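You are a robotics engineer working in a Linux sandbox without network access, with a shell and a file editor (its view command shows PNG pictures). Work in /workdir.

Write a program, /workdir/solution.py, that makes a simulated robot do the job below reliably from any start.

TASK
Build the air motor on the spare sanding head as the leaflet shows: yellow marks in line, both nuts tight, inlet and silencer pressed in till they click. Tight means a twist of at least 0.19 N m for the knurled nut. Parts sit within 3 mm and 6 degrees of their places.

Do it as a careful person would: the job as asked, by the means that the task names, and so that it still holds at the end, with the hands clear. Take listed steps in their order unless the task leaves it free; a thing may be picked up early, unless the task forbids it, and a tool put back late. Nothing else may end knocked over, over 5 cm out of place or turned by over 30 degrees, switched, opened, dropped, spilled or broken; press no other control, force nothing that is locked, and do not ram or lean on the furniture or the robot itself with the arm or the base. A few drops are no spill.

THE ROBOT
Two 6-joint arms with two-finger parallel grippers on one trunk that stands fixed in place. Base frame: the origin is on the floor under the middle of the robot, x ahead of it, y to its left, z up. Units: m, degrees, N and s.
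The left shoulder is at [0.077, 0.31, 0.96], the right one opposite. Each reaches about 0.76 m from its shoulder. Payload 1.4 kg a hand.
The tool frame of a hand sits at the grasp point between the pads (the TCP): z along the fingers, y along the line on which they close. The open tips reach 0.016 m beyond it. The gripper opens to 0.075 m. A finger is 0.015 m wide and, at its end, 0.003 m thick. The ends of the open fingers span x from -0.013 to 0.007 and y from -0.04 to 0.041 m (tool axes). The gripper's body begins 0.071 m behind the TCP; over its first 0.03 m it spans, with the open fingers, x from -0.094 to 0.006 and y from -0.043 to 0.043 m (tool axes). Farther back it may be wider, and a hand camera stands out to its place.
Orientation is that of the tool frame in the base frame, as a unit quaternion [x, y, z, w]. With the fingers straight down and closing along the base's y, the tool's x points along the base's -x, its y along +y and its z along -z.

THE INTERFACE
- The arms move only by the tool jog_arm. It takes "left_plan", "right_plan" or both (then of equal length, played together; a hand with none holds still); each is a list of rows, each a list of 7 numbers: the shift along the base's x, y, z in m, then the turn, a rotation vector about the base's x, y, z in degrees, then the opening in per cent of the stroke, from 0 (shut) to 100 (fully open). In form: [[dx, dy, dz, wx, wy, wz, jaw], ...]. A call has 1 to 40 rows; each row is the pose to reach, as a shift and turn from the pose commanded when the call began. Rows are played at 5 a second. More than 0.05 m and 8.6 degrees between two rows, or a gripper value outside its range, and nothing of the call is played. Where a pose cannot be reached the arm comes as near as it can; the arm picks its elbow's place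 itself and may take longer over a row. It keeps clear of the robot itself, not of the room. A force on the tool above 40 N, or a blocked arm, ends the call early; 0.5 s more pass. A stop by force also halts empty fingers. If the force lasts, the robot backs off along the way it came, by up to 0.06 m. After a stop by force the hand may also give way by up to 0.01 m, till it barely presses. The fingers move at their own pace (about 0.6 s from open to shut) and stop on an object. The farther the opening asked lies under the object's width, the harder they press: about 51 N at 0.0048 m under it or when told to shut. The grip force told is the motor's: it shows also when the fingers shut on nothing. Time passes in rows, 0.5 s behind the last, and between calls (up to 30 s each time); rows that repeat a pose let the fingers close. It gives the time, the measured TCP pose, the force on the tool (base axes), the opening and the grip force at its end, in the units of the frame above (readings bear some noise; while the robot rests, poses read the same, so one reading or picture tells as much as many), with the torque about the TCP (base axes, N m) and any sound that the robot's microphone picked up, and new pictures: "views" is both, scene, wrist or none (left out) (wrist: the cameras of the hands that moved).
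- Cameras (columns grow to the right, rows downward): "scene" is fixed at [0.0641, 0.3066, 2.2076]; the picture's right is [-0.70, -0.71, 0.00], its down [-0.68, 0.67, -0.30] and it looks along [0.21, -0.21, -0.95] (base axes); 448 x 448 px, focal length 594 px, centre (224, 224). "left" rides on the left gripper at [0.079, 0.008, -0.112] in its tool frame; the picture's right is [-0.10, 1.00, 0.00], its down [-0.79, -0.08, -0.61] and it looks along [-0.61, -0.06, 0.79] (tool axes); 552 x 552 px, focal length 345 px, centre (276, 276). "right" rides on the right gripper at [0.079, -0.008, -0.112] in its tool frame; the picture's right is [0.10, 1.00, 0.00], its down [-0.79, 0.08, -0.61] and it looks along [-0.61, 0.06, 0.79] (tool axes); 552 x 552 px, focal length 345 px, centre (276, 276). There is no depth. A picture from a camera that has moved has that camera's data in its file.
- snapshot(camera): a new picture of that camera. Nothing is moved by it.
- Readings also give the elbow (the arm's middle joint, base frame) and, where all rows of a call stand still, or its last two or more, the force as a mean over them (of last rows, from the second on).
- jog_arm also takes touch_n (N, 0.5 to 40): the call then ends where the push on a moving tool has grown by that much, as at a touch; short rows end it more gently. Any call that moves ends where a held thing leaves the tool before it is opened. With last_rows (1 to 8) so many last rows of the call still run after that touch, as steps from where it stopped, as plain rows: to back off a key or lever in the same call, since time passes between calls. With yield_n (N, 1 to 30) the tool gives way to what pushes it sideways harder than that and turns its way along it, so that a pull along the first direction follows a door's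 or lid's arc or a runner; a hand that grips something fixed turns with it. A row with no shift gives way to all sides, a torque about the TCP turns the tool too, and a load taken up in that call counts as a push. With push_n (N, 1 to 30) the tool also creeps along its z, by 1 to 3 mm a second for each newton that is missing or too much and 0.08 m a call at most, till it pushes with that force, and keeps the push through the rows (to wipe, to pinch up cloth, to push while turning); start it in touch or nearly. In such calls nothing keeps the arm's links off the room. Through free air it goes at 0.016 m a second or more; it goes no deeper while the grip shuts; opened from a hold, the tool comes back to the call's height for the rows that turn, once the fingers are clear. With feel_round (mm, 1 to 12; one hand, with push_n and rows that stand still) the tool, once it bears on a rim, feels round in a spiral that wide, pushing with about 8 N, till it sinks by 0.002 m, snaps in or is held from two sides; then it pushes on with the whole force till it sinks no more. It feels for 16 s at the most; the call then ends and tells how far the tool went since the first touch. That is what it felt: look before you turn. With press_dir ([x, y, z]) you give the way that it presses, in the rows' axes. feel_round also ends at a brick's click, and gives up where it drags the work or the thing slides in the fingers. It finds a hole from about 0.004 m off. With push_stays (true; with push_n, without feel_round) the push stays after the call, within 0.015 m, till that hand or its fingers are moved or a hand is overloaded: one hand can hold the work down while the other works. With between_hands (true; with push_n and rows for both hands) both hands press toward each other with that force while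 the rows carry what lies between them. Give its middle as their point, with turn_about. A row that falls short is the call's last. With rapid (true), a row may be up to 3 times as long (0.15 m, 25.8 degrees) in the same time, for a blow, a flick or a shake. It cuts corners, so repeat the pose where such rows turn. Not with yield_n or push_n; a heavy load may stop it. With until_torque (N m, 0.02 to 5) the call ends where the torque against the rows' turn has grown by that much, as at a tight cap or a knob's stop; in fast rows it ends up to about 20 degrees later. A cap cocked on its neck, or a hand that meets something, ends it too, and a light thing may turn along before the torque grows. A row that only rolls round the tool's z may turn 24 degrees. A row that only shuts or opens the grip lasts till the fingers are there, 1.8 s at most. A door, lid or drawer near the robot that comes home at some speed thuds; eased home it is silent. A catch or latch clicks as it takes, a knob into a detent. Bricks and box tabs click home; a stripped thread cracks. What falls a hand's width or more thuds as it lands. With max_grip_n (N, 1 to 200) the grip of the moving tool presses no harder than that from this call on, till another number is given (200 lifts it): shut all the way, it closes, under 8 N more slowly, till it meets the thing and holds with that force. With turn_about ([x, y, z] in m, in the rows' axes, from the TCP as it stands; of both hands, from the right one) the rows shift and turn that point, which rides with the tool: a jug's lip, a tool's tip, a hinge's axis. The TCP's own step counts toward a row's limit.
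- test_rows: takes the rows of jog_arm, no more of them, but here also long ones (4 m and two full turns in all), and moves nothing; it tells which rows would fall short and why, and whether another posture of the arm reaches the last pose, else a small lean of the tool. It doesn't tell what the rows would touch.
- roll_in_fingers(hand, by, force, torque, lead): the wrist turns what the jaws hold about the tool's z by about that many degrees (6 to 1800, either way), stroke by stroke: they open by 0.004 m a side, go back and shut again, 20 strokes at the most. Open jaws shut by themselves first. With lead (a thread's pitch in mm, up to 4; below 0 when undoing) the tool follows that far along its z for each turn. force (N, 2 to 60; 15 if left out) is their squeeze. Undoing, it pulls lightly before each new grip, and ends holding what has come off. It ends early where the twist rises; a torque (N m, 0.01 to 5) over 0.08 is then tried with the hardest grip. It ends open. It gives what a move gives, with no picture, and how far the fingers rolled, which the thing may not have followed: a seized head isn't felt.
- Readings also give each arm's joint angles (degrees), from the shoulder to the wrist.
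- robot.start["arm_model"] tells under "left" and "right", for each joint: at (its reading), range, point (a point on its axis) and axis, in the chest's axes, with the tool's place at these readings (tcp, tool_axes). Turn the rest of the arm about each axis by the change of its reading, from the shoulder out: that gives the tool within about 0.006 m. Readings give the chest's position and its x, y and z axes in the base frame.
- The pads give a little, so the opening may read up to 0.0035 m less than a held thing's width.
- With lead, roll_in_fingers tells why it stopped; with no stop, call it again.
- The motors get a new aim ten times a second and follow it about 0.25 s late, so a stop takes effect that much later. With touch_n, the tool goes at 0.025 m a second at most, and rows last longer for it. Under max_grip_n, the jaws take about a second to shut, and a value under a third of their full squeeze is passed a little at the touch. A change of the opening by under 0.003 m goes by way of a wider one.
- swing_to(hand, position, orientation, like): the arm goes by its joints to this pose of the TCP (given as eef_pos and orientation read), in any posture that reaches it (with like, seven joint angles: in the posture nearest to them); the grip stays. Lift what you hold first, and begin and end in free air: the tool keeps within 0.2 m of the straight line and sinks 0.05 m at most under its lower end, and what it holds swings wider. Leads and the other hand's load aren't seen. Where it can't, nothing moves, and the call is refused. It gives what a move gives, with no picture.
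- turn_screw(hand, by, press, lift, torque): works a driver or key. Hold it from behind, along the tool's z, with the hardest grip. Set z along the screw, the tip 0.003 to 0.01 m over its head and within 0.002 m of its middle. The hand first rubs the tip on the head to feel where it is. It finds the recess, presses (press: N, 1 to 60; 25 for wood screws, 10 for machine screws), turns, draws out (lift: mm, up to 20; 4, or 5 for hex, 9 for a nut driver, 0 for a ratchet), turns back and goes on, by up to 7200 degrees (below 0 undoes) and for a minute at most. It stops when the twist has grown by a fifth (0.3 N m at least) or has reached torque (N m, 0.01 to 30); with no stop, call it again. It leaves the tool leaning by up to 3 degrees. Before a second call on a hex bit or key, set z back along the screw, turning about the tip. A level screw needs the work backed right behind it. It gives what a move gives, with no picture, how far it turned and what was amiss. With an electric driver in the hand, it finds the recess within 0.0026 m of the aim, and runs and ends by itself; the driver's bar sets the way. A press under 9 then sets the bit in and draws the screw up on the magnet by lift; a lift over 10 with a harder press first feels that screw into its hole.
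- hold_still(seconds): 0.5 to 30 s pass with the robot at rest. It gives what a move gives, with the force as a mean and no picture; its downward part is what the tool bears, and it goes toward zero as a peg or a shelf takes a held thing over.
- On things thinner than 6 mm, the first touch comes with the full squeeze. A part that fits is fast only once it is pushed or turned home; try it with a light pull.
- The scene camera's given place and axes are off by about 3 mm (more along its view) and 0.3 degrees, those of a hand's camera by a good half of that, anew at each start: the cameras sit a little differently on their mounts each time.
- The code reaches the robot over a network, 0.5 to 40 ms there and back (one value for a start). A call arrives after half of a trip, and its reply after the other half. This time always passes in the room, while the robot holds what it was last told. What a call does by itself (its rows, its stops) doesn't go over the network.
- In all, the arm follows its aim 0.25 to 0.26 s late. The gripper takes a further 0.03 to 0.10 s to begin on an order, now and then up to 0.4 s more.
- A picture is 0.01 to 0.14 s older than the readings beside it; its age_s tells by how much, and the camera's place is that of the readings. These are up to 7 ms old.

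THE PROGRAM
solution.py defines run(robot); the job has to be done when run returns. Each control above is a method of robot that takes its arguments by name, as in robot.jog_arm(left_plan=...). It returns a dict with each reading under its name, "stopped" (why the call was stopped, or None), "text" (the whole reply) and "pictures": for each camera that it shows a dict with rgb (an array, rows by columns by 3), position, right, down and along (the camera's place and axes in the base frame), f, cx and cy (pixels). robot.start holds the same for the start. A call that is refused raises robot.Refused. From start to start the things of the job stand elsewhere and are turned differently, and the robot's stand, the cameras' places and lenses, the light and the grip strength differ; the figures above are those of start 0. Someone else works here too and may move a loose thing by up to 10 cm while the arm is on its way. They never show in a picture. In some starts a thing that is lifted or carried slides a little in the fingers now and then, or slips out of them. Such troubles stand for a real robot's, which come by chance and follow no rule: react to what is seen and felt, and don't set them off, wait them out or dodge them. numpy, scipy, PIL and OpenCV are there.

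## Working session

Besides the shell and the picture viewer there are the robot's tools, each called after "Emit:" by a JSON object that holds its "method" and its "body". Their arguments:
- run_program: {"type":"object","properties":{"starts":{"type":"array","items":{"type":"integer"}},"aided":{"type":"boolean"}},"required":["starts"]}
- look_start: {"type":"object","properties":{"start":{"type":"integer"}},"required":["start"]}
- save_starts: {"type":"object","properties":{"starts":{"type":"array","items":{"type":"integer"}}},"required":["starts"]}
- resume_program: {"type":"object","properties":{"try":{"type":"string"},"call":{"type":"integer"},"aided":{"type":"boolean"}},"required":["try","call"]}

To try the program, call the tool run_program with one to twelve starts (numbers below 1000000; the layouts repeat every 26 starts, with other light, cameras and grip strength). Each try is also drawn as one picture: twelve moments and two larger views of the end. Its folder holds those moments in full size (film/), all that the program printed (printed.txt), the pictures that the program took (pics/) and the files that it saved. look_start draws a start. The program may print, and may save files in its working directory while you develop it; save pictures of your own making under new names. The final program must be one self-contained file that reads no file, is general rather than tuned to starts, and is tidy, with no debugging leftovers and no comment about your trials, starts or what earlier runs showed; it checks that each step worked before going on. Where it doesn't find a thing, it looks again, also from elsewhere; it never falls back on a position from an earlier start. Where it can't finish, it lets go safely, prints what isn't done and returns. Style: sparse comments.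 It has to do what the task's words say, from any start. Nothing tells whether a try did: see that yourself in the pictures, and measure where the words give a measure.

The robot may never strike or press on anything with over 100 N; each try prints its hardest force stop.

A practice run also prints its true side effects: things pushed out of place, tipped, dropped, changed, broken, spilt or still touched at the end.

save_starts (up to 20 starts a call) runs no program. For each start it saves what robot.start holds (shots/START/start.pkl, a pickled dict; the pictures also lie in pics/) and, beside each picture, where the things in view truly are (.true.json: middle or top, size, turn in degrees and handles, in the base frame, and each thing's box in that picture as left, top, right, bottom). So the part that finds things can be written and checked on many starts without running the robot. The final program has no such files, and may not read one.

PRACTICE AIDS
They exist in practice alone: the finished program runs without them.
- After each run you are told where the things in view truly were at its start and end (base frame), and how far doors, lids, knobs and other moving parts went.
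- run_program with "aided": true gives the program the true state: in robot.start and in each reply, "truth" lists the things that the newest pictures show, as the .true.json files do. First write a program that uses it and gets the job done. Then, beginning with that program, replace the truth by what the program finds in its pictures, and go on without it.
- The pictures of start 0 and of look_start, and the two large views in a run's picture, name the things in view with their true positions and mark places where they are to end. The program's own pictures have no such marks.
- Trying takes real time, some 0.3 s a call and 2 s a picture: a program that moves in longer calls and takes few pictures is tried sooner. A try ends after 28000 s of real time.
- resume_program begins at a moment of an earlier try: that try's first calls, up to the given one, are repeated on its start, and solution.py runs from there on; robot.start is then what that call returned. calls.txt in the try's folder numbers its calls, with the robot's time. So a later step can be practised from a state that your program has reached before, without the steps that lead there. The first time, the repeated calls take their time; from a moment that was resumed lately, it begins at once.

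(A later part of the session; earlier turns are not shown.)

View /workdir/view/a.png

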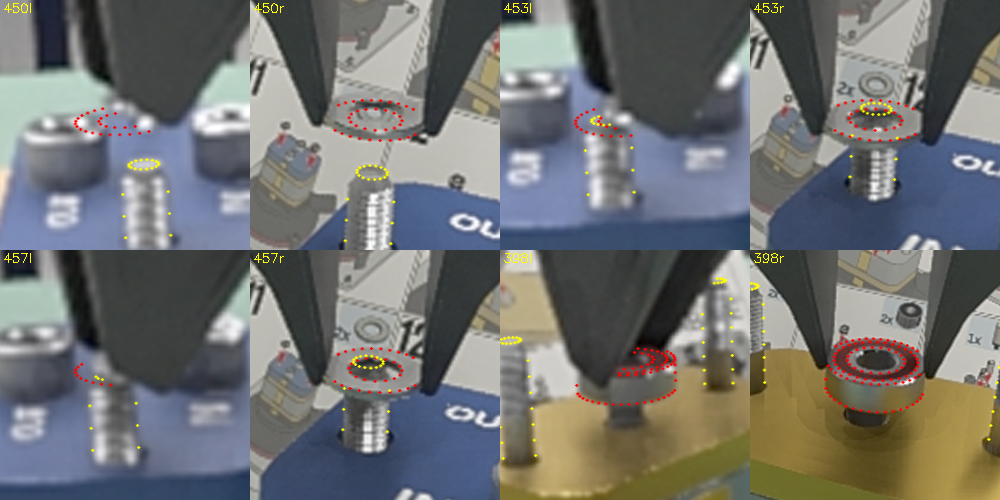

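```bash
cd /workdir; wc -l src/*.py dev/*.py; ls runs | tail -20
```

```text
   171 src/a_geometry.py
   159 src/b_shapes.py
    79 src/c_parts.py
   181 src/d_vision.py
   298 src/e_arm.py
    82 src/f_head.py
   143 src/g_room.py
    78 src/h_survey.py
    74 src/i_locate.py
   119 src/j_grasps.py
   224 src/k_hands.py
   164 src/m_job.py
    80 dev/base0.py
     3 dev/build.py
    74 dev/cal1.py
    35 dev/cal2.py
    13 dev/cal3.py
    46 dev/cal4.py
    21 dev/cal5.py
    41 dev/cal6.py
    22 dev/e1.py
    39 dev/e2.py
    15 dev/e3.py
    34 dev/e4.py
    25 dev/e5.py
    28 dev/e6.py
    13 dev/ed.py
    12 dev/g1.py
    24 dev/g2.py
    28 dev/g3.py
    22 dev/g4.py
    82 dev/harness.py
    33 dev/kin0.py
    18 dev/lay.py
    75 dev/lib.py
    18 dev/main.py
     6 dev/mk.py
    13 dev/mont.py
    14 dev/p1.py
     9 dev/p2.py
     6 dev/p3.py
     7 dev/sh.py
    10 dev/show.py
    11 dev/t.py
     8 dev/t1.py
     8 dev/t2.py
     6 dev/x1.py
    15 dev/x2.py
    11 dev/x3.py
  2697 total
018_start13
019_start13
020_start0
020_start15
020_start19
020_start20
020_start21
021_start15
022_start15
023_start0
023_start13
023_start15
024_start0
024_start15
025_start0
026_start15
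027_start15
028_start15
029_start15
030_start15
```

```bash
cd /workdir; cat src/a_geometry.py src/b_shapes.py src/c_parts.py
```

```text
"""Builds the air motor on the sanding head, step by step as the leaflet shows."""
import collections
import functools
import itertools

import cv2
import numpy as np
from scipy.spatial import ConvexHull, cKDTree
from scipy.spatial.transform import Rotation

cv2.setNumThreads(1)

MM = 1e-3
DEG = np.pi / 180
TABLE_Z = 0.74
SIDE = {"left": 1, "right": -1}
UP = np.array([0.0, 0.0, 1.0])


class Failure(Exception):
    """A step did not work out."""


# ---------------------------------------------------------------- geometry

def norm(v):
    return np.linalg.norm(v, axis=-1)


def unit(v):
    return v / np.maximum(norm(v), 1e-12)[..., None]


def wrap(angle, period=2 * np.pi):
    return (angle + period / 2) % period - period / 2


def shift(x=0.0, y=0.0, z=0.0):
    T = np.eye(4)
    T[:3, 3] = x, y, z
    return T


def rot_x(a):
    c, s = np.cos(a), np.sin(a)
    return np.array([[1, 0, 0, 0], [0, c, -s, 0], [0, s, c, 0], [0, 0, 0, 1.0]])


def rot_y(a):
    c, s = np.cos(a), np.sin(a)
    return np.array([[c, 0, s, 0], [0, 1, 0, 0], [-s, 0, c, 0], [0, 0, 0, 1.0]])


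def rot_z(a):
    c, s = np.cos(a), np.sin(a)
    return np.array([[c, -s, 0, 0], [s, c, 0, 0], [0, 0, 1, 0], [0, 0, 0, 1.0]])


def pose(position, rotation):
    T = shift(*position)
    T[:3, :3] = rotation
    return T


def inv(T):
    return pose(-T[:3, :3].T @ T[:3, 3], T[:3, :3].T)


def apply(T, points):
    return np.asarray(points) @ T[:3, :3].T + T[:3, 3]


def turn(rotvec):
    return cv2.Rodrigues(np.asarray(rotvec, float))[0]


def nudged(T, d):
    return pose(T[:3, 3] + d[:3], turn(d[3:]) @ T[:3, :3])


def turned_about(T, pivot, rotvec):
    R = turn(rotvec)
    return pose(pivot + R @ (T[:3, 3] - pivot), R @ T[:3, :3])


def gap(A, B):
    """The shift and turn, in base axes, that lead from pose B to pose A."""
    return np.r_[A[:3, 3] - B[:3, 3], Rotation.from_matrix(A[:3, :3] @ B[:3, :3].T).as_rotvec()]


def yaw_of(T):
    return np.arctan2(T[1, 0], T[0, 0])


def upright(T):
    return shift(*T[:3, 3]) @ rot_z(yaw_of(T))


def tilt_of(T):
    return np.arccos(np.clip(T[2, 2], -1, 1))


def flat_distance(A, B):
    return norm(A[:2, 3] - B[:2, 3])


# ---------------------------------------------------------------- kinematics

UPPER_ARM, FOREARM, WRIST_LINK = 0.264, np.hypot(0.06, 0.245), 0.074
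ELBOW_BEND = np.arctan2(0.06, 0.245)
TCP_OFFSET = np.array([0.044, 0.0, 0.1663])
DOWN = rot_y(np.pi)
COMMAND_LOW = np.array([-105, -40, 24, -87, -86, -117]) * DEG
COMMAND_HIGH = np.array([103, 116, 163, 86, 85, 116]) * DEG
JOINT_LOW = np.array([-100, -35, 32, -82, -82, -113]) * DEG
JOINT_HIGH = np.array([100, 113, 160, 83, 82, 113]) * DEG
LINK_MASS = np.array([1.2, 0.9, 0.45, 0.95])


def arm_base(hand):
    return np.array([0.06, 0.3 * SIDE[hand], 0.96])


def chain(hand, q):
    """A point on each joint's axis, the axes, and the tool's pose."""
    yawed = rot_z(q[0])
    out, across = yawed[:3, 0], yawed[:3, 1]
    shoulder = arm_base(hand) + 0.02 * out
    elbow = shoulder + UPPER_ARM * (np.sin(q[1]) * out + np.cos(q[1]) * UP)
    slope = q[1] + q[2] - ELBOW_BEND
    wrist = elbow + FOREARM * (np.sin(slope) * out + np.cos(slope) * UP)
    link = yawed @ rot_y(q[1] + q[2] + q[3] - np.pi)
    knuckle = wrist - WRIST_LINK * link[:3, 2]
    T = link @ rot_x(q[4]) @ rot_z(q[5]) @ DOWN
    T[:3, 3] = knuckle + T[:3, :3] @ TCP_OFFSET
    points = np.array([arm_base(hand), shoulder, elbow, wrist, knuckle, knuckle])
    return points, np.array([UP, across, across, across, link[:3, 0], -T[:3, 2]]), T


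def forward(hand, q):
    return chain(hand, q)[2]


def jacobian(hand, q, point=None):
    points, axes, T = chain(hand, q)
    return np.vstack([np.cross(axes, (T[:3, 3] if point is None else point) - points).T, axes.T])


def inverse(hand, T):
    """Joint angles for a tool pose; a pose out of reach gives a straight elbow."""
    knuckle = T[:3, 3] - T[:3, :3] @ TCP_OFFSET - arm_base(hand)
    yaw = np.arctan2(knuckle[1], knuckle[0])
    M = rot_z(-yaw) @ T @ DOWN
    pitch = np.arctan2(M[0, 2], M[2, 2])
    r = np.hypot(knuckle[0], knuckle[1]) - 0.02 + WRIST_LINK * np.sin(pitch)
    z = knuckle[2] + WRIST_LINK * np.cos(pitch)
    c = min(1.0, max(-1.0, (r * r + z * z - UPPER_ARM ** 2 - FOREARM ** 2) / (2 * UPPER_ARM * FOREARM)))
    bend = np.arccos(c)
    lean = np.arctan2(r, z) - np.arctan2(FOREARM * np.sin(bend), UPPER_ARM + FOREARM * c)
    return np.array([yaw, lean, bend + ELBOW_BEND, pitch + np.pi - lean - bend - ELBOW_BEND,
                     -np.arcsin(min(1.0, max(-1.0, M[1, 2]))), np.arctan2(M[1, 0], M[1, 1])])


def gravity_torque(hand, q):
    points, axes, T = chain(hand, q)
    centres = np.vstack([(points[1:4] + points[2:5]) / 2, points[4] + 0.055 * T[:3, 2]])
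    torque = np.zeros(6)
    for j in range(1, 5):
        lever = LINK_MASS[j - 1:] @ (centres[j - 1:] - points[j])
        torque[j] = 9.81 * (axes[j, 1] * lever[0] - axes[j, 0] * lever[1])
    return torque
# ---------------------------------------------------------------- shapes

class Prism:
    """An upright prism over a rounded rectangle. Sizes are given in millimetres.

    edges names what a camera can follow: the top rim (t), the bottom rim (b), the sides (s).
    """

    def __init__(self, half_x, half_y, radius, z0, z1, x=0, y=0, yaw=0, edges="tbs", solid=True):
        self.core = np.array([half_x - radius, half_y - radius]) * MM
        self.radius, self.z0, self.z1 = radius * MM, z0 * MM, z1 * MM
        self.frame = shift(x * MM, y * MM) @ rot_z(yaw * DEG)
        self.into = inv(self.frame)
        self.edges, self.solid = edges, solid

    def flat_gap(self, local):
        d = np.abs(local[..., :2]) - self.core
        return norm(np.maximum(d, 0)) + np.minimum(d.max(-1), 0) - self.radius

    def distance(self, points):
        local = apply(self.into, points)
        flat = self.flat_gap(local)
        high = np.maximum(self.z0 - local[:, 2], local[:, 2] - self.z1)
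        return np.hypot(np.maximum(flat, 0), np.maximum(high, 0)) + np.minimum(np.maximum(flat, high), 0)

    def hides(self, eye, points, grow):
        start = apply(self.into, points)
        ray = apply(self.into, eye) - start
        rise = np.where(np.abs(ray[:, 2]) < 1e-9, 1e-9, ray[:, 2])
        ends = (np.array([[self.z0 - grow], [self.z1 + grow]]) - start[:, 2]) / rise
        near, far = np.maximum(ends.min(0), 0), np.minimum(ends.max(0), 1)
        speed = np.maximum(norm(ray[:, :2]), 1e-9)
        closest = -(start[:, :2] * ray[:, :2]).sum(1) / speed ** 2
        spread = np.linspace(-1, 1, 11)[:, None] * norm(self.core) / speed if self.core.any() else np.zeros((1, 1))
        steps = np.clip(closest + spread, near, far)
        return (near < far) & (self.flat_gap(start + steps[..., None] * ray).min(0) < grow)

    def outline(self, spacing):
        """Points round the prism with their outward normals."""
        points, normals = [], []
        for k, corner in enumerate(self.core * [[1, 1], [-1, 1], [-1, -1], [1, -1]]):
            count = max(int(self.radius * np.pi / 2 / spacing), 4 if self.radius > 1.5 * MM else 0)
            for a in (k + (np.arange(count) + 0.5) / max(count, 1)) * np.pi / 2:
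                normals.append([np.cos(a), np.sin(a), 0])
                points.append(np.r_[corner, 0] + self.radius * np.array(normals[-1]))
            a, length = (k + 1) * np.pi / 2, 2 * self.core[k % 2]
            normal, count = np.array([np.cos(a), np.sin(a), 0]), int(length / spacing)
            for t in (np.arange(count) + 0.5) / max(count, 1) * length:
                normals.append(normal)
                points.append(np.r_[corner, 0] + self.radius * normal + t * np.cross(UP, normal))
        return apply(self.frame, points), np.array(normals) @ self.frame[:3, :3].T

    def contour(self, eye, spacing):
        """Points on the two upright lines that bound the prism as seen from the eye."""
        eye = apply(self.into, eye)[:2]
        corners = self.core * [[1, 1], [-1, 1], [-1, -1], [1, -1]]
        rays = corners - eye
        if self.flat_gap(eye) < 2 * MM:
            return np.zeros((0, 3))
        bearing = np.arctan2(rays[:, 1], rays[:, 0])
        spread = np.arcsin(self.radius / norm(rays))
        count = max(2, int((self.z1 - self.z0) / spacing))
        heights = self.z0 + (np.arange(count) + 0.8) / (count + 0.6) * (self.z1 - self.z0)
        points = []
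        for way in (1, -1):
            k = np.argmax(way * wrap(bearing - bearing[0]) + spread)
            a = bearing[k] + way * (spread[k] + np.pi / 2)
            points += [[*(corners[k] + self.radius * np.array([np.cos(a), np.sin(a)])), z] for z in heights]
        return apply(self.frame, points)


def disc(radius, z0, z1, x=0, y=0, edges="tbs"):
    return Prism(radius, radius, radius, z0, z1, x, y, edges=edges)


def ring(radius, z, x=0, y=0, face="t"):
    return Prism(radius, radius, radius, z, z, x, y, edges=face, solid=False)


class Shape:
    """A rigid thing made of prisms; lines are further edges, each (from, to, normal of its face).

    With a tint, a direction in colour space, only the outline counts, where that tint falls off outward.
    """

    def __init__(self, prisms, spacing=2.0, lines=(), tint=None):
        self.prisms, self.spacing, self.tint = prisms, spacing * MM, tint
        self.solids = [p for p in prisms if p.solid]
        rows = [np.zeros((0, 12))]
        for p in prisms:
            for name, z, cap in (("t", p.z1, UP), ("b", p.z0, -UP)):
                if name in p.edges:
                    points, normals = p.outline(self.spacing)
                    caps = np.tile(cap, (len(points), 1))
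                    rows.append(np.hstack([points + z * UP, np.cross(UP, normals), caps, normals if p.solid else caps]))
        for a, b, normal in lines:
            a, b = np.array(a) * MM, np.array(b) * MM
            count = max(2, int(norm(b - a) / self.spacing))
            rows.append([np.r_[a + (b - a) * (i + 0.5) / count, unit(b - a), normal, normal] for i in range(count)])
        self.rims = np.vstack(rows)
        self.centre = self.rims[:, :3].mean(0) if len(self.rims) else np.zeros(3)
        self.height = max((p.z1 for p in self.solids), default=0)
        self.reach = max((norm(p.frame[:2, 3]) + norm(p.core) + p.radius for p in self.solids), default=0)

    def distance(self, points):
        return np.min([p.distance(points) for p in self.solids], axis=0)

    def hides(self, eye, points, grow):
        hidden = np.zeros(len(points), bool)
        for p in self.solids:
            hidden |= p.hides(eye, points, grow)
        return hidden

    def edges(self, eye):
        """Points and tangents of the edges that can be seen from the eye, in the shape's frame."""
        towards = unit(eye - self.rims[:, :3])
        cap, side = (towards * self.rims[:, 6:9]).sum(1), (towards * self.rims[:, 9:]).sum(1)
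        facing = np.maximum(cap, side) > 0.08
        if self.tint is not None and self.solids:
            facing &= cap * side < 0
        sides = np.vstack([np.zeros((0, 3))] + [p.contour(eye, self.spacing) for p in self.prisms if "s" in p.edges])
        points = np.vstack([self.rims[facing, :3], sides])
        tangents = np.vstack([self.rims[facing, 3:6], np.tile(UP, (len(sides), 1))])
        seen = ~self.hides(eye, points, -0.15 * MM)
        return points[seen], tangents[seen]

    def cloud(self):
        """Points all over the surface."""
        spacing, parts = min(1.6 * self.spacing, self.spacing + 2 * MM), []
        for p in self.solids:
            points = p.outline(spacing)[0]
            parts += [points + z * UP for z in np.linspace(p.z0, p.z1, 2 + int((p.z1 - p.z0) / spacing))]
            grid = np.array(list(itertools.product(*(np.arange(-h, h, spacing) for h in p.core + p.radius), [p.z1])))
            parts.append(apply(p.frame, grid[p.flat_gap(grid) < -0.3 * spacing]))
        points = np.vstack(parts)
        return points[self.distance(points + 0.1 * MM * UP) > -0.05 * MM]


class Hulls:
    """A body made of convex pieces, each given by its corners."""

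    def __init__(self, pieces):
        self.pieces, self.corners = pieces, np.vstack(pieces)
        planes = [np.unique(ConvexHull(corners).equations.round(6), axis=0) for corners in pieces]
        self.planes, self.first = np.vstack(planes), np.cumsum([0] + [len(p) for p in planes[:-1]])

    def heights(self, points):
        return points @ self.planes[:, :3].T + self.planes[:, 3]

    def distance(self, points):
        return np.maximum.reduceat(self.heights(points), self.first, axis=1).min(1)

    def hides(self, eye, points, grow):
        here, there = self.heights(points) - grow - MM, self.heights(eye) - grow - MM
        crossing = here / np.where(here == there, 1e-12, here - there)
        enters = np.maximum.reduceat(np.where(here > 0, np.where(there < 0, crossing, 2), 0), self.first, axis=1)
        leaves = np.minimum.reduceat(np.where(there > 0, np.where(here < 0, crossing, -1), 1), self.first, axis=1)
        return (enters < leaves).any(1)
# ---------------------------------------------------------------- the things on the table

SEAT, STUD_TOP, STUD_Y = 70, 151, 36
SCREWS = np.array([[86 * x, 86 * y, 16.3] for x, y in ((1, 1), (1, -1), (-1, -1), (-1, 1))]
                  + [[84 * np.cos(a * DEG), 84 * np.sin(a * DEG), 40.3] for a in (0, 120, 240)]) * MM
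BROWN = np.array([1.0, -1.4, 0.4], np.float32)


def slab(height, hole=4.7):
    holes = [ring(hole, z, 0, y, face) for y in (STUD_Y, -STUD_Y) for z, face in ((height, "t"), (0, "b"))]
    return [Prism(28.8, 46.8, 14.3, 0.1, height - 0.1)] + holes


def rotor_slots(z, normal):
    lines = []
    for k in range(5):
        a, b, c, d = apply(rot_z(72 * k * DEG), [[19.5, 1.9, z], [8.8, 1.9, z], [8.8, -1.9, z], [19.5, -1.9, z]])
        lines += [(a, b, normal), (b, c, normal), (c, d, normal)]
    return lines


STUDS = Shape([p for y in (STUD_Y, -STUD_Y) for p in (disc(3.95, SEAT, STUD_TOP - 2, 0, y, "s"), ring(2.6, STUD_TOP, 0, y))])
HEAD = Shape(
    [Prism(99.7, 99.7, 14, 0, 9.9, edges="t"), disc(74, 10, 36, edges=""), disc(64, 36, 48, edges=""),
     disc(50, 48, 58.5, edges="t"), Prism(28.8, 46.8, 14.3, 58.5, SEAT, edges="t"),
     Prism(30, 13, 1, 38, 66, 59, -49, -40, edges=""), ring(13.3, SEAT)]
    + [Prism(13, 8, 0.1, 10, 35, 81 * np.cos(a * DEG), 81 * np.sin(a * DEG), a, edges="") for a in (0, 120, 240)]
    + STUDS.prisms, 4)

SHAPES = {
    "bearing": Shape([disc(12.85, 0.2, 7.8)] + [ring(r, z, face=face) for r in (10.85, 7.4) for z, face in ((7.8, "t"), (0.2, "b"))]),
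    "shaft": Shape([disc(4.8, 2, 68, edges="s"), disc(3.7, 0, 70, edges="tb")]),
    "plate": Shape(slab(10) + [ring(5.8, 10), ring(5.8, 0, face="b")], 3),
    "rotor": Shape([disc(19.85, 0, 29.8), ring(5.5, 29.8), ring(5.5, 0, face="b")], 2, rotor_slots(29.8, UP) + rotor_slots(0, -UP)),
    "cylinder": Shape(slab(30, 4.5) + [ring(22.95, 30, 2.1), ring(22.95, 0, 2.1, face="b")], 3),
    "vane": Shape([Prism(5.3, 1.45, 0.3, 0, 29.8)], 1.2, tint=BROWN),
    "cover": Shape(slab(16, 4.9) + [disc(8.2, 16, 26.5, 16), disc(8.2, 16, 26.5, -16),
                                    ring(4.3, 26.6, 16), ring(4.3, 26.6, -16)], 3),
    "washer": Shape([disc(8.5, 0, 1.8, edges="t"), ring(4.5, 1.8), ring(4.5, 0, face="b")], 1.5),
    "nut": Shape([disc(12.1, 5, 18), disc(8, 0, 5, edges="b"), ring(4.2, 18)]),
    "inlet": Shape([disc(3.9, 0, 12, edges="s"), disc(7.5, 12, 26, edges="bs"), disc(5.5, 26, 40, edges="s"),
                    disc(4.2, 40, 44, edges="t"), ring(2.7, 44)], 1.5),
    "silencer": Shape([disc(3.9, 0, 12, edges="s"), disc(7.9, 12, 47.5)], 1.5),
    "block": Shape([Prism(85, 27.5, 0.1, 0, 18, 0, 22.5), Prism(85, 22.5, 0.1, 0, 28, 0, -27.5)], 5),
    "board": Shape([Prism(62.5, 45, 0.1, 0, 8, -37.5), Prism(37.5, 45, 0.1, 0, 21, 62.5)]
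                   + [p for y in (22, -22) for p in (Prism(22, 4, 0.1, 8, 16, -68, y, edges="t"), ring(5, 21, 62, y))], 5),
}
ROUND = ("bearing", "shaft", "washer", "nut", "inlet", "silencer")
TIPPY = ("shaft", "vane", "inlet", "silencer")
ROTOR_TOP = Shape([ring(19.85, 29.8), ring(5.5, 29.8)], 1.2, rotor_slots(29.8, UP))


# ---------------------------------------------------------------- the hand

FULL_OPENING = 0.075
FINGERTIP = np.array([0, 0, 16 * MM])
# Sections of a finger: z, front x, back x, thickness at the front and at the back.
FINGER = [(15.5, 6, -6.8, 2.7, 2.7), (-12, 6, -28, 7.7, 5), (-52, 6, -75, 22.5, 10)]
FINGER_OUTLINE = Shape([], 1.0, [(np.multiply(a, [1, side, 1]), np.multiply(b, [1, side, 1]), (1, 0, 0)) for side in (1, -1) for a, b in (
    ((5.5, 44.34, -9.1), (5.5, 40.33, 13.4)), ((5.5, 37.5, 14.9), (5.5, 39.5, 14.9)),
    ((1.5, 37.5, 14.9), (-6.5, 37.5, 14.9)), ((-9.95, 37.5, 10.9), (-28.7, 37.5, -15.1)))])


def box(xs, ys, zs):
    return np.array(list(itertools.product(xs, ys, zs))) * MM


@functools.lru_cache(None)
def hand_at(half_millimetres):
    half, pieces = half_millimetres / 4, []
    for side, sections in itertools.product((1, -1), zip(FINGER, FINGER[1:])):
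        pieces.append(MM * np.array([[x, side * (half + y), z] for z, front, back, thick, thin in sections
                                     for x, y in ((front, 0), (front, thick), (back, 0), (back, thin))]))
    flanges = [box((-94, 6), (side * half, side * (half + 24)), (-52, -71)) for side in (1, -1)]
    return Hulls(pieces + flanges + [box((-94, 6), (-43, 43), (-71, -101))])


def hand_shape(opening):
    return hand_at(round(2 * opening / MM))
```

```bash
cd /workdir; cat src/e_arm.py
```

```text
# ---------------------------------------------------------------- arms

# How far a command can lead a joint before friction yields: unloaded, and more for each N m.
FRICTION = np.array([0.32, 0.28, 0.3, 0.83, 0.85, 0.95]) * DEG
LOAD_FRICTION = np.array([0.133, 0.133, 0.133, 0.25, 0.25, 0.25]) * DEG
SAG = np.array([0, 0.029, 0.025, 0.1, 0.5, 0]) * DEG
FLEX = np.array([0.02, 0.02, 0.03, 0.35, 0.5, 0.35]) * DEG
JOINT_LAG = np.array([0.17, 0.1, 0.05, 0.1, 0.15, 0.18]) * DEG
JOINT_STIFFNESS = np.array([80.0, 80.0, 80.0, 10.0, 10.0, 10.0])
FINE_JOINTS = [1, 3, 4]
HOME_LEVERS = jacobian("left", np.array([0, 0, 90, 90, 0, 0]) * DEG)[:3]

# An arm's errors: joint offsets, flex per N m, shift and tilt of its base, shift and turn of its camera.
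USUAL_ERRORS = np.r_[np.array([0, 0.1, -0.3, 0.5, 0, 0, 0, 0.04, 0.12, 0.35, 1.4, 0]) * DEG,
                     0, 0, 0, 0, -0.7 * DEG, np.zeros(6)]
ERROR_SPREAD = np.r_[np.array([0.5, 0.25, 0.4, 3.5, 2, 3.5, 0, 0.01, 0.02, 0.08, 0.35, 0]) * DEG,
                     2.5 * MM, 2.5 * MM, MM, 0.35 * DEG, 0.3 * DEG, np.full(3, 1.6 * MM), np.full(3, 0.13 * DEG)]


class Arm:
    """One arm, driven in true joint angles: its reading errors and its friction are made up for."""

    def __init__(self, robot, hand):
        self.robot, self.hand, self.other, self.heard = robot, hand, None, []
        self.set_errors(np.zeros(len(USUAL_ERRORS)))
        self.sightings, self.seen_mount = [], None
        self.way, self.boost = np.zeros(6), np.zeros((2, 3))
        self.force, self.force_point = np.zeros(3), np.zeros(3)
        self.opening, self.held, self.in_hand = FULL_OPENING, None, None
        self.note(robot.start)
        self.command = self.reading.copy()

    def set_errors(self, x):
        self.errors, e = x, USUAL_ERRORS + ERROR_SPREAD * x
        self.offset, self.flex = e[:6], e[6:12]
        stand = shift(*arm_base(self.hand))
        self.base = nudged(stand, np.r_[e[12:15] - HOME_LEVERS @ self.offset, e[15:17], 0]) @ inv(stand)
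        self.into_base = inv(self.base)
        self.low = np.maximum(JOINT_LOW, COMMAND_LOW + self.offset + 2 * DEG)
        self.high = np.minimum(JOINT_HIGH, COMMAND_HIGH + self.offset - 2 * DEG)
        self.mount = nudged(CAMERA_MOUNT[self.hand], e[17:])

    def forward(self, q):
        return self.base @ forward(self.hand, q)

    def inverse(self, T):
        return inverse(self.hand, self.into_base @ T)

    def margin(self, q):
        return np.minimum(q - self.low, self.high - q).min()

    def reach(self, T):
        """Joint angles that put the fingertips where T has them; the tool leans if it has to."""
        tip = apply(T, FINGERTIP)
        across = unit(np.cross(UP, tip - arm_base(self.hand)))
        tried = []
        for lean in sorted(np.arange(-45, 30, 1.5), key=abs):
            tried.append(self.inverse(turned_about(T, tip, across * lean * DEG)))
            if self.margin(tried[-1]) > -DEG:
                break
        return np.clip(max(tried, key=self.margin), self.low - DEG, self.high + DEG)

    def call(self, control, **arguments):
        reply = control(**arguments)
        self.note(reply)
        self.other.note(reply)
        self.heard += [line for line in reply["text"].splitlines() if line.startswith("heard")]

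    def note(self, reply):
        """Takes in a reply; the joint readings are sharpened with the finer position reading."""
        self.reply = reply
        side, j = SIDE[self.hand], np.array(reply[self.hand + "_joint angles"]) * DEG
        q = np.array([-side * j[0], j[1], j[3], j[4], side * (j[5] - np.pi / 2), side * j[6]])
        J = jacobian(self.hand, q)[:3]
        miss = np.array(reply[self.hand + "_eef_pos"]) - forward(self.hand, q)[:3, 3]
        self.reading = q + J.T @ np.linalg.solve(J @ J.T + 0.015 * np.eye(3), miss)
        self.width = reply[self.hand + "_width"]

    def error(self, q):
        return self.offset + self.flex * gravity_torque(self.hand, q) - FLEX * self.effort(q)

    def effort(self, q):
        """The joint torques that exert the wanted force."""
        if not self.force.any():
            return np.zeros(6)
        return self.force @ jacobian(self.hand, q, apply(forward(self.hand, q), self.force_point))[:3]

    def bias(self, q):
        """How far the command must lie from the joints to make up for sag and to exert the wanted force."""
        return self.effort(q) / JOINT_STIFFNESS - SAG * gravity_torque(self.hand, q)

    def band(self, q):
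        return FRICTION + LOAD_FRICTION * np.abs(gravity_torque(self.hand, q) - self.effort(q))

    @property
    def strain(self):
        """What the motors pull with beyond that bias, in units of their friction."""
        q = self.reading + self.offset
        return (self.command - self.bias(q) - self.reading) / self.band(q)

    @property
    def motor(self):
        """The readings less the play by which each link trails its motor."""
        return self.reading - JOINT_LAG * np.clip(self.strain, -1, 1)

    @property
    def q(self):
        return self.motor + self.error(self.reading + self.offset)

    @property
    def tool(self):
        return self.forward(self.q)

    def swing(self, q):
        self.command = q - self.error(q)
        T = forward(self.hand, self.command)
        self.call(self.robot.swing_to, hand=self.hand, position=T[:3, 3].tolist(),
                  orientation=Rotation.from_matrix(T[:3, :3]).as_quat().tolist())

    def pin_command(self):
        """After a stop the commanded pose is not known; this sets it to where the arm is."""
        self.way[:] = 0
        try:
            self.swing(self.reading + self.error(self.reading + self.offset))
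        except self.robot.Refused:
            self.command = self.reading.copy()

    def play(self, commands, openings=None, **options):
        """Plays joint commands as rows. Returns False if the robot stopped on the way."""
        openings = [self.opening] * len(commands) if openings is None else openings
        steps, last = [], self.command
        for command, opening in zip(commands, openings):
            command = np.clip(command, COMMAND_LOW, COMMAND_HIGH)
            d = gap(forward(self.hand, command), forward(self.hand, last))
            count = 1 + int(max(norm(d[:3]) / 0.046, norm(d[3:]) / (8 * DEG)))
            steps += [(last + (command - last) * (i + 1) / count, opening) for i in range(count)]
            last = command
        for first in range(0, len(steps), 40):
            part, origin, rows = steps[first:first + 40], forward(self.hand, self.command), []
            for command, opening in part:
                d = gap(forward(self.hand, command), origin)
                rows.append([*d[:3].tolist(), *(d[3:] / DEG).tolist(), float(np.clip(100 * opening / FULL_OPENING, 0, 100))])
            before = self.reading  #D
            self.call(self.robot.jog_arm, **{self.hand + "_plan": rows}, **options)
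            trace(self, before, part, options)  #D
            self.command, self.opening = part[-1]
            if self.reply["stopped"] or "out of reach" in self.reply["text"]:
                log('STOP', self.reply["stopped"], [l for l in self.reply["text"].split("\n") if "reach" in l], level=0)  #D
                self.pin_command()
                return False
        return True

    def commands_for(self, path):
        """Commands that lead each joint by its friction, so that the arm itself runs along the path."""
        commands, last = [], self.q
        for q in path:
            self.way = np.clip(self.way + (q - last) / (0.12 * DEG), -1, 1)
            commands.append(self.resting_command(q) + self.way * (self.band(q) + JOINT_LAG))
            last = q
        return commands

    def follow(self, path, ease=False, **options):
        """Runs along the postures. With ease, the motors let off at the end and friction holds the arm."""
        begin, commands = self.q, self.commands_for(path)
        first_way = np.clip((path[0] - begin) / (0.12 * DEG), -1, 1)
        taut = self.reading + self.bias(begin) + 0.8 * first_way * self.band(begin)
        slack = commands[-1] - self.way * (self.band(path[-1]) + JOINT_LAG) * [0.3, 1, 1, 1, 1, 1]
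        return self.play([taut] + commands + commands[-1:] + [slack] * ease, **options)

    def go(self, goal, step=0.012, **options):
        return self.follow(self.line_path(self.tool, goal, step), **options)

    def land(self, goal, rise=14 * MM):
        """Comes down on the goal with every joint on the move, which leaves the least to friction."""
        tip = apply(goal, FINGERTIP)
        twist = 2 * DEG * (unit((tip - arm_base(self.hand)) * [1, 1, 0]) - UP)
        high = shift(z=rise) @ turned_about(goal, tip, twist)
        self.follow(self.line_path(self.tool, high, 0.012) + self.line_path(high, goal, min(rise / 2.9, 8 * MM)), ease=True)
        log('   land', ((self.q - self.reach(goal)) / DEG).round(2), (gap(self.tool, goal)[:3] / MM).round(1), 'q3', round(self.q[2] / DEG), level=2)  #D

    def grip(self, opening, squeeze=200):
        self.play([self.command] * 2, [opening] * 2, max_grip_n=squeeze)

    def fine_levers(self, point):
        return jacobian(self.hand, self.q, apply(self.into_base, point))[:3, FINE_JOINTS]

    def tap(self, turns, tolerances):
        """Turns the fine joints by fractions of a degree, with pulses that barely overcome their friction."""
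        start, levers = np.array(self.reply[self.hand + "_eef_pos"]), jacobian(self.hand, self.reading)[:3, FINE_JOINTS]
        left = turns
        for _ in range(8):
            ways, size = np.sign(left) * (np.abs(left) > tolerances), np.abs(left)
            if not ways.any():
                break
            side, long = ((ways > 0).astype(int), np.arange(3)), (size * np.abs(ways)).max() > 0.45 * DEG
            onset = [1.2, 1, 1] + 0.4 * self.boost[side] if long else [1.7, 1.2, 1.2] + self.boost[side]
            strength = onset * self.band(self.q)[FINE_JOINTS] + size * (0.95 if long else 2.1)
            pulse, rest, elbow = self.command.copy(), self.command.copy(), self.reading[2]
            centre = (self.reading + self.bias(self.q))[FINE_JOINTS]
            pulse[FINE_JOINTS], rest[FINE_JOINTS] = centre + ways * strength, centre + ways * size
            self.play([pulse] * (1 + long) + [rest])
            before, left = left, turns - np.linalg.solve(levers, np.array(self.reply[self.hand + "_eef_pos"]) - start)
            if abs(self.reading[2] - elbow) < 0.15 * DEG:
                share = (before - left) * ways / np.maximum(size, 1e-9)
                self.boost[side] = np.clip(self.boost[side] + np.abs(ways) * np.clip(0.22 * (0.85 - share), -0.2, 0.2), -0.5, 0.7)
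            log('   tap', (before / DEG * abs(ways)).round(2), ((before - left) / DEG).round(2), level=2)  #D
        self.way[FINE_JOINTS] = 0

    def sink(self, by, levers):
        """Lowers the tool by the shoulder alone, so that it keeps to a known arc."""
        taut = (self.reading + self.bias(self.q) + self.band(self.q))[1]
        commands = np.tile(self.command, (2 + int(by / (2.5 * MM)), 1))
        commands[:, 1] = taut - np.linspace(0, by, len(commands)) / levers[2, 0]
        self.way[:] = 0, 1, 0, 0, 0, 0
        self.play(list(commands))

    def shake(self):
        """Rocks the joints just beyond their friction, so that a part that binds can find its way."""
        centre = self.command - self.way * (self.band(self.q) + JOINT_LAG) * [1, 0, 1, 1, 1, 1]
        reach = self.band(self.q) * [1.2, 0, 0.9, 1.5, 1.5, 1.5]
        self.play([centre + reach * np.cos(k * np.pi / 3 + np.array([0, 0, 1.6, 1.6, 0, 3])) for k in range(12)] + [centre])
        self.way *= [0, 1, 0, 0, 0, 0]

    def rub(self, goal, radius, push):
        """Comes down on the goal and circles round it under a light push, so that a part finds its hole."""
        commands, weight = self.commands_for(self.line_path(self.tool, goal, 2 * MM)), self.force
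        self.force = weight - push * UP
        radii = radius * np.interp(np.arange(32), (0, 20, 28, 31), (0.3, 1, 0.6, 0))
        commands += self.commands_for([self.reach(shift(r * np.cos(0.9 * k), r * np.sin(0.9 * k)) @ goal) for k, r in enumerate(radii)])
        self.way[:] = 0
        self.play(commands[:1] + commands + [self.resting_command(self.reach(goal))])
        self.force = weight

    def resting_command(self, q):
        return q - self.error(q) + self.bias(q)

    def relax(self):
        self.way[:] = 0
        self.play([self.reading + self.bias(self.q)])

    def joint_path(self, start, goal, step=0.04):
        count = 1
        while True:
            path = [start + (goal - start) * i / count for i in range(count + 1)]
            poses = [forward(self.hand, q) for q in path]
            gaps = np.array([gap(a, b) for a, b in zip(poses[1:], poses)])
            excess = max(norm(gaps[:, :3]).max() / step, norm(gaps[:, 3:]).max() / (7.5 * DEG))
            if excess <= 1:
                return path[1:]
            count = max(count + 1, int(count * excess))

    def line_path(self, start, goal, step):
        d = gap(goal, start)
        count = 1 + int(max(norm(d[:3]) / step, norm(d[3:]) / (6 * DEG)))
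        return [self.reach(nudged(start, d * (i + 1) / count)) for i in range(count)]

    def view(self):
        view = View(self.robot.snapshot(camera=self.hand)["pictures"][self.hand], self.tool @ self.mount, self.mount, self.width)
        view.arm, view.motor, view.opening = self, self.motor, self.width
        return view

    def camera_at(self, motor):
        return self.forward(motor + self.error(motor + self.offset)) @ self.mount

    def find_fingers(self, views):
        """Places the camera on the hand by the outline of the open fingers, dark in all the views."""
        view = views[0]
        picture = dict(rgb=np.max([v.rgb for v in views], axis=0), f=view.focal, cx=view.centre[0] + 0.5, cy=view.centre[1] + 0.5)
        view = View(picture, self.mount, self.mount, FULL_OPENING)
        view.hand = None
        start = search([view], FINGER_OUTLINE, np.eye(4), 4 * MM, 0.4 * MM)[0]
        fit = Fit([view], FINGER_OUTLINE, np.eye(4), spread(2, 2, 0, 0), start=start)
        if fit.support > 0.8:
            self.seen_mount = inv(fit.pose) @ self.mount

    def calibrate(self, head, head_spread):
        """Fits the arm's errors to its sightings of the head. Returns the head's pose."""
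        weights = []
        for motor, _, covariance in self.sightings:
            J = jacobian(self.hand, motor, head[:3, 3])
            weights.append(np.linalg.cholesky(np.linalg.inv(2 * covariance + (0.06 * DEG) ** 2 * J @ J.T)).T)

        def misses(x):
            self.set_errors(x[6:])
            place = nudged(head, head_spread @ x[:6])
            rows = [w @ gap(self.camera_at(motor) @ seen, place) for w, (motor, seen, _) in zip(weights, self.sightings)]
            if self.seen_mount is not None:
                rows.append(np.r_[(self.mount @ inv(self.seen_mount))[:3, 3] / (0.15 * MM), 0, 0, 0])
            return np.array(rows)

        x = np.r_[np.zeros(6), self.errors]
        for tolerance in (100, 20, 6, 6):
            r = misses(x)
            trust = 1 / np.sqrt(1 + (norm(r)[:, None] / tolerance) ** 2)
            J = np.array([((misses(x + 1e-4 * e) - r) * trust).ravel() / 1e-4 for e in np.eye(len(x))])
            x = x - np.linalg.solve(J @ J.T + np.eye(len(x)), J @ (r * trust).ravel() + x)
        self.misfit = np.median(norm(misses(x)))
        return nudged(head, head_spread @ x[:6])
```

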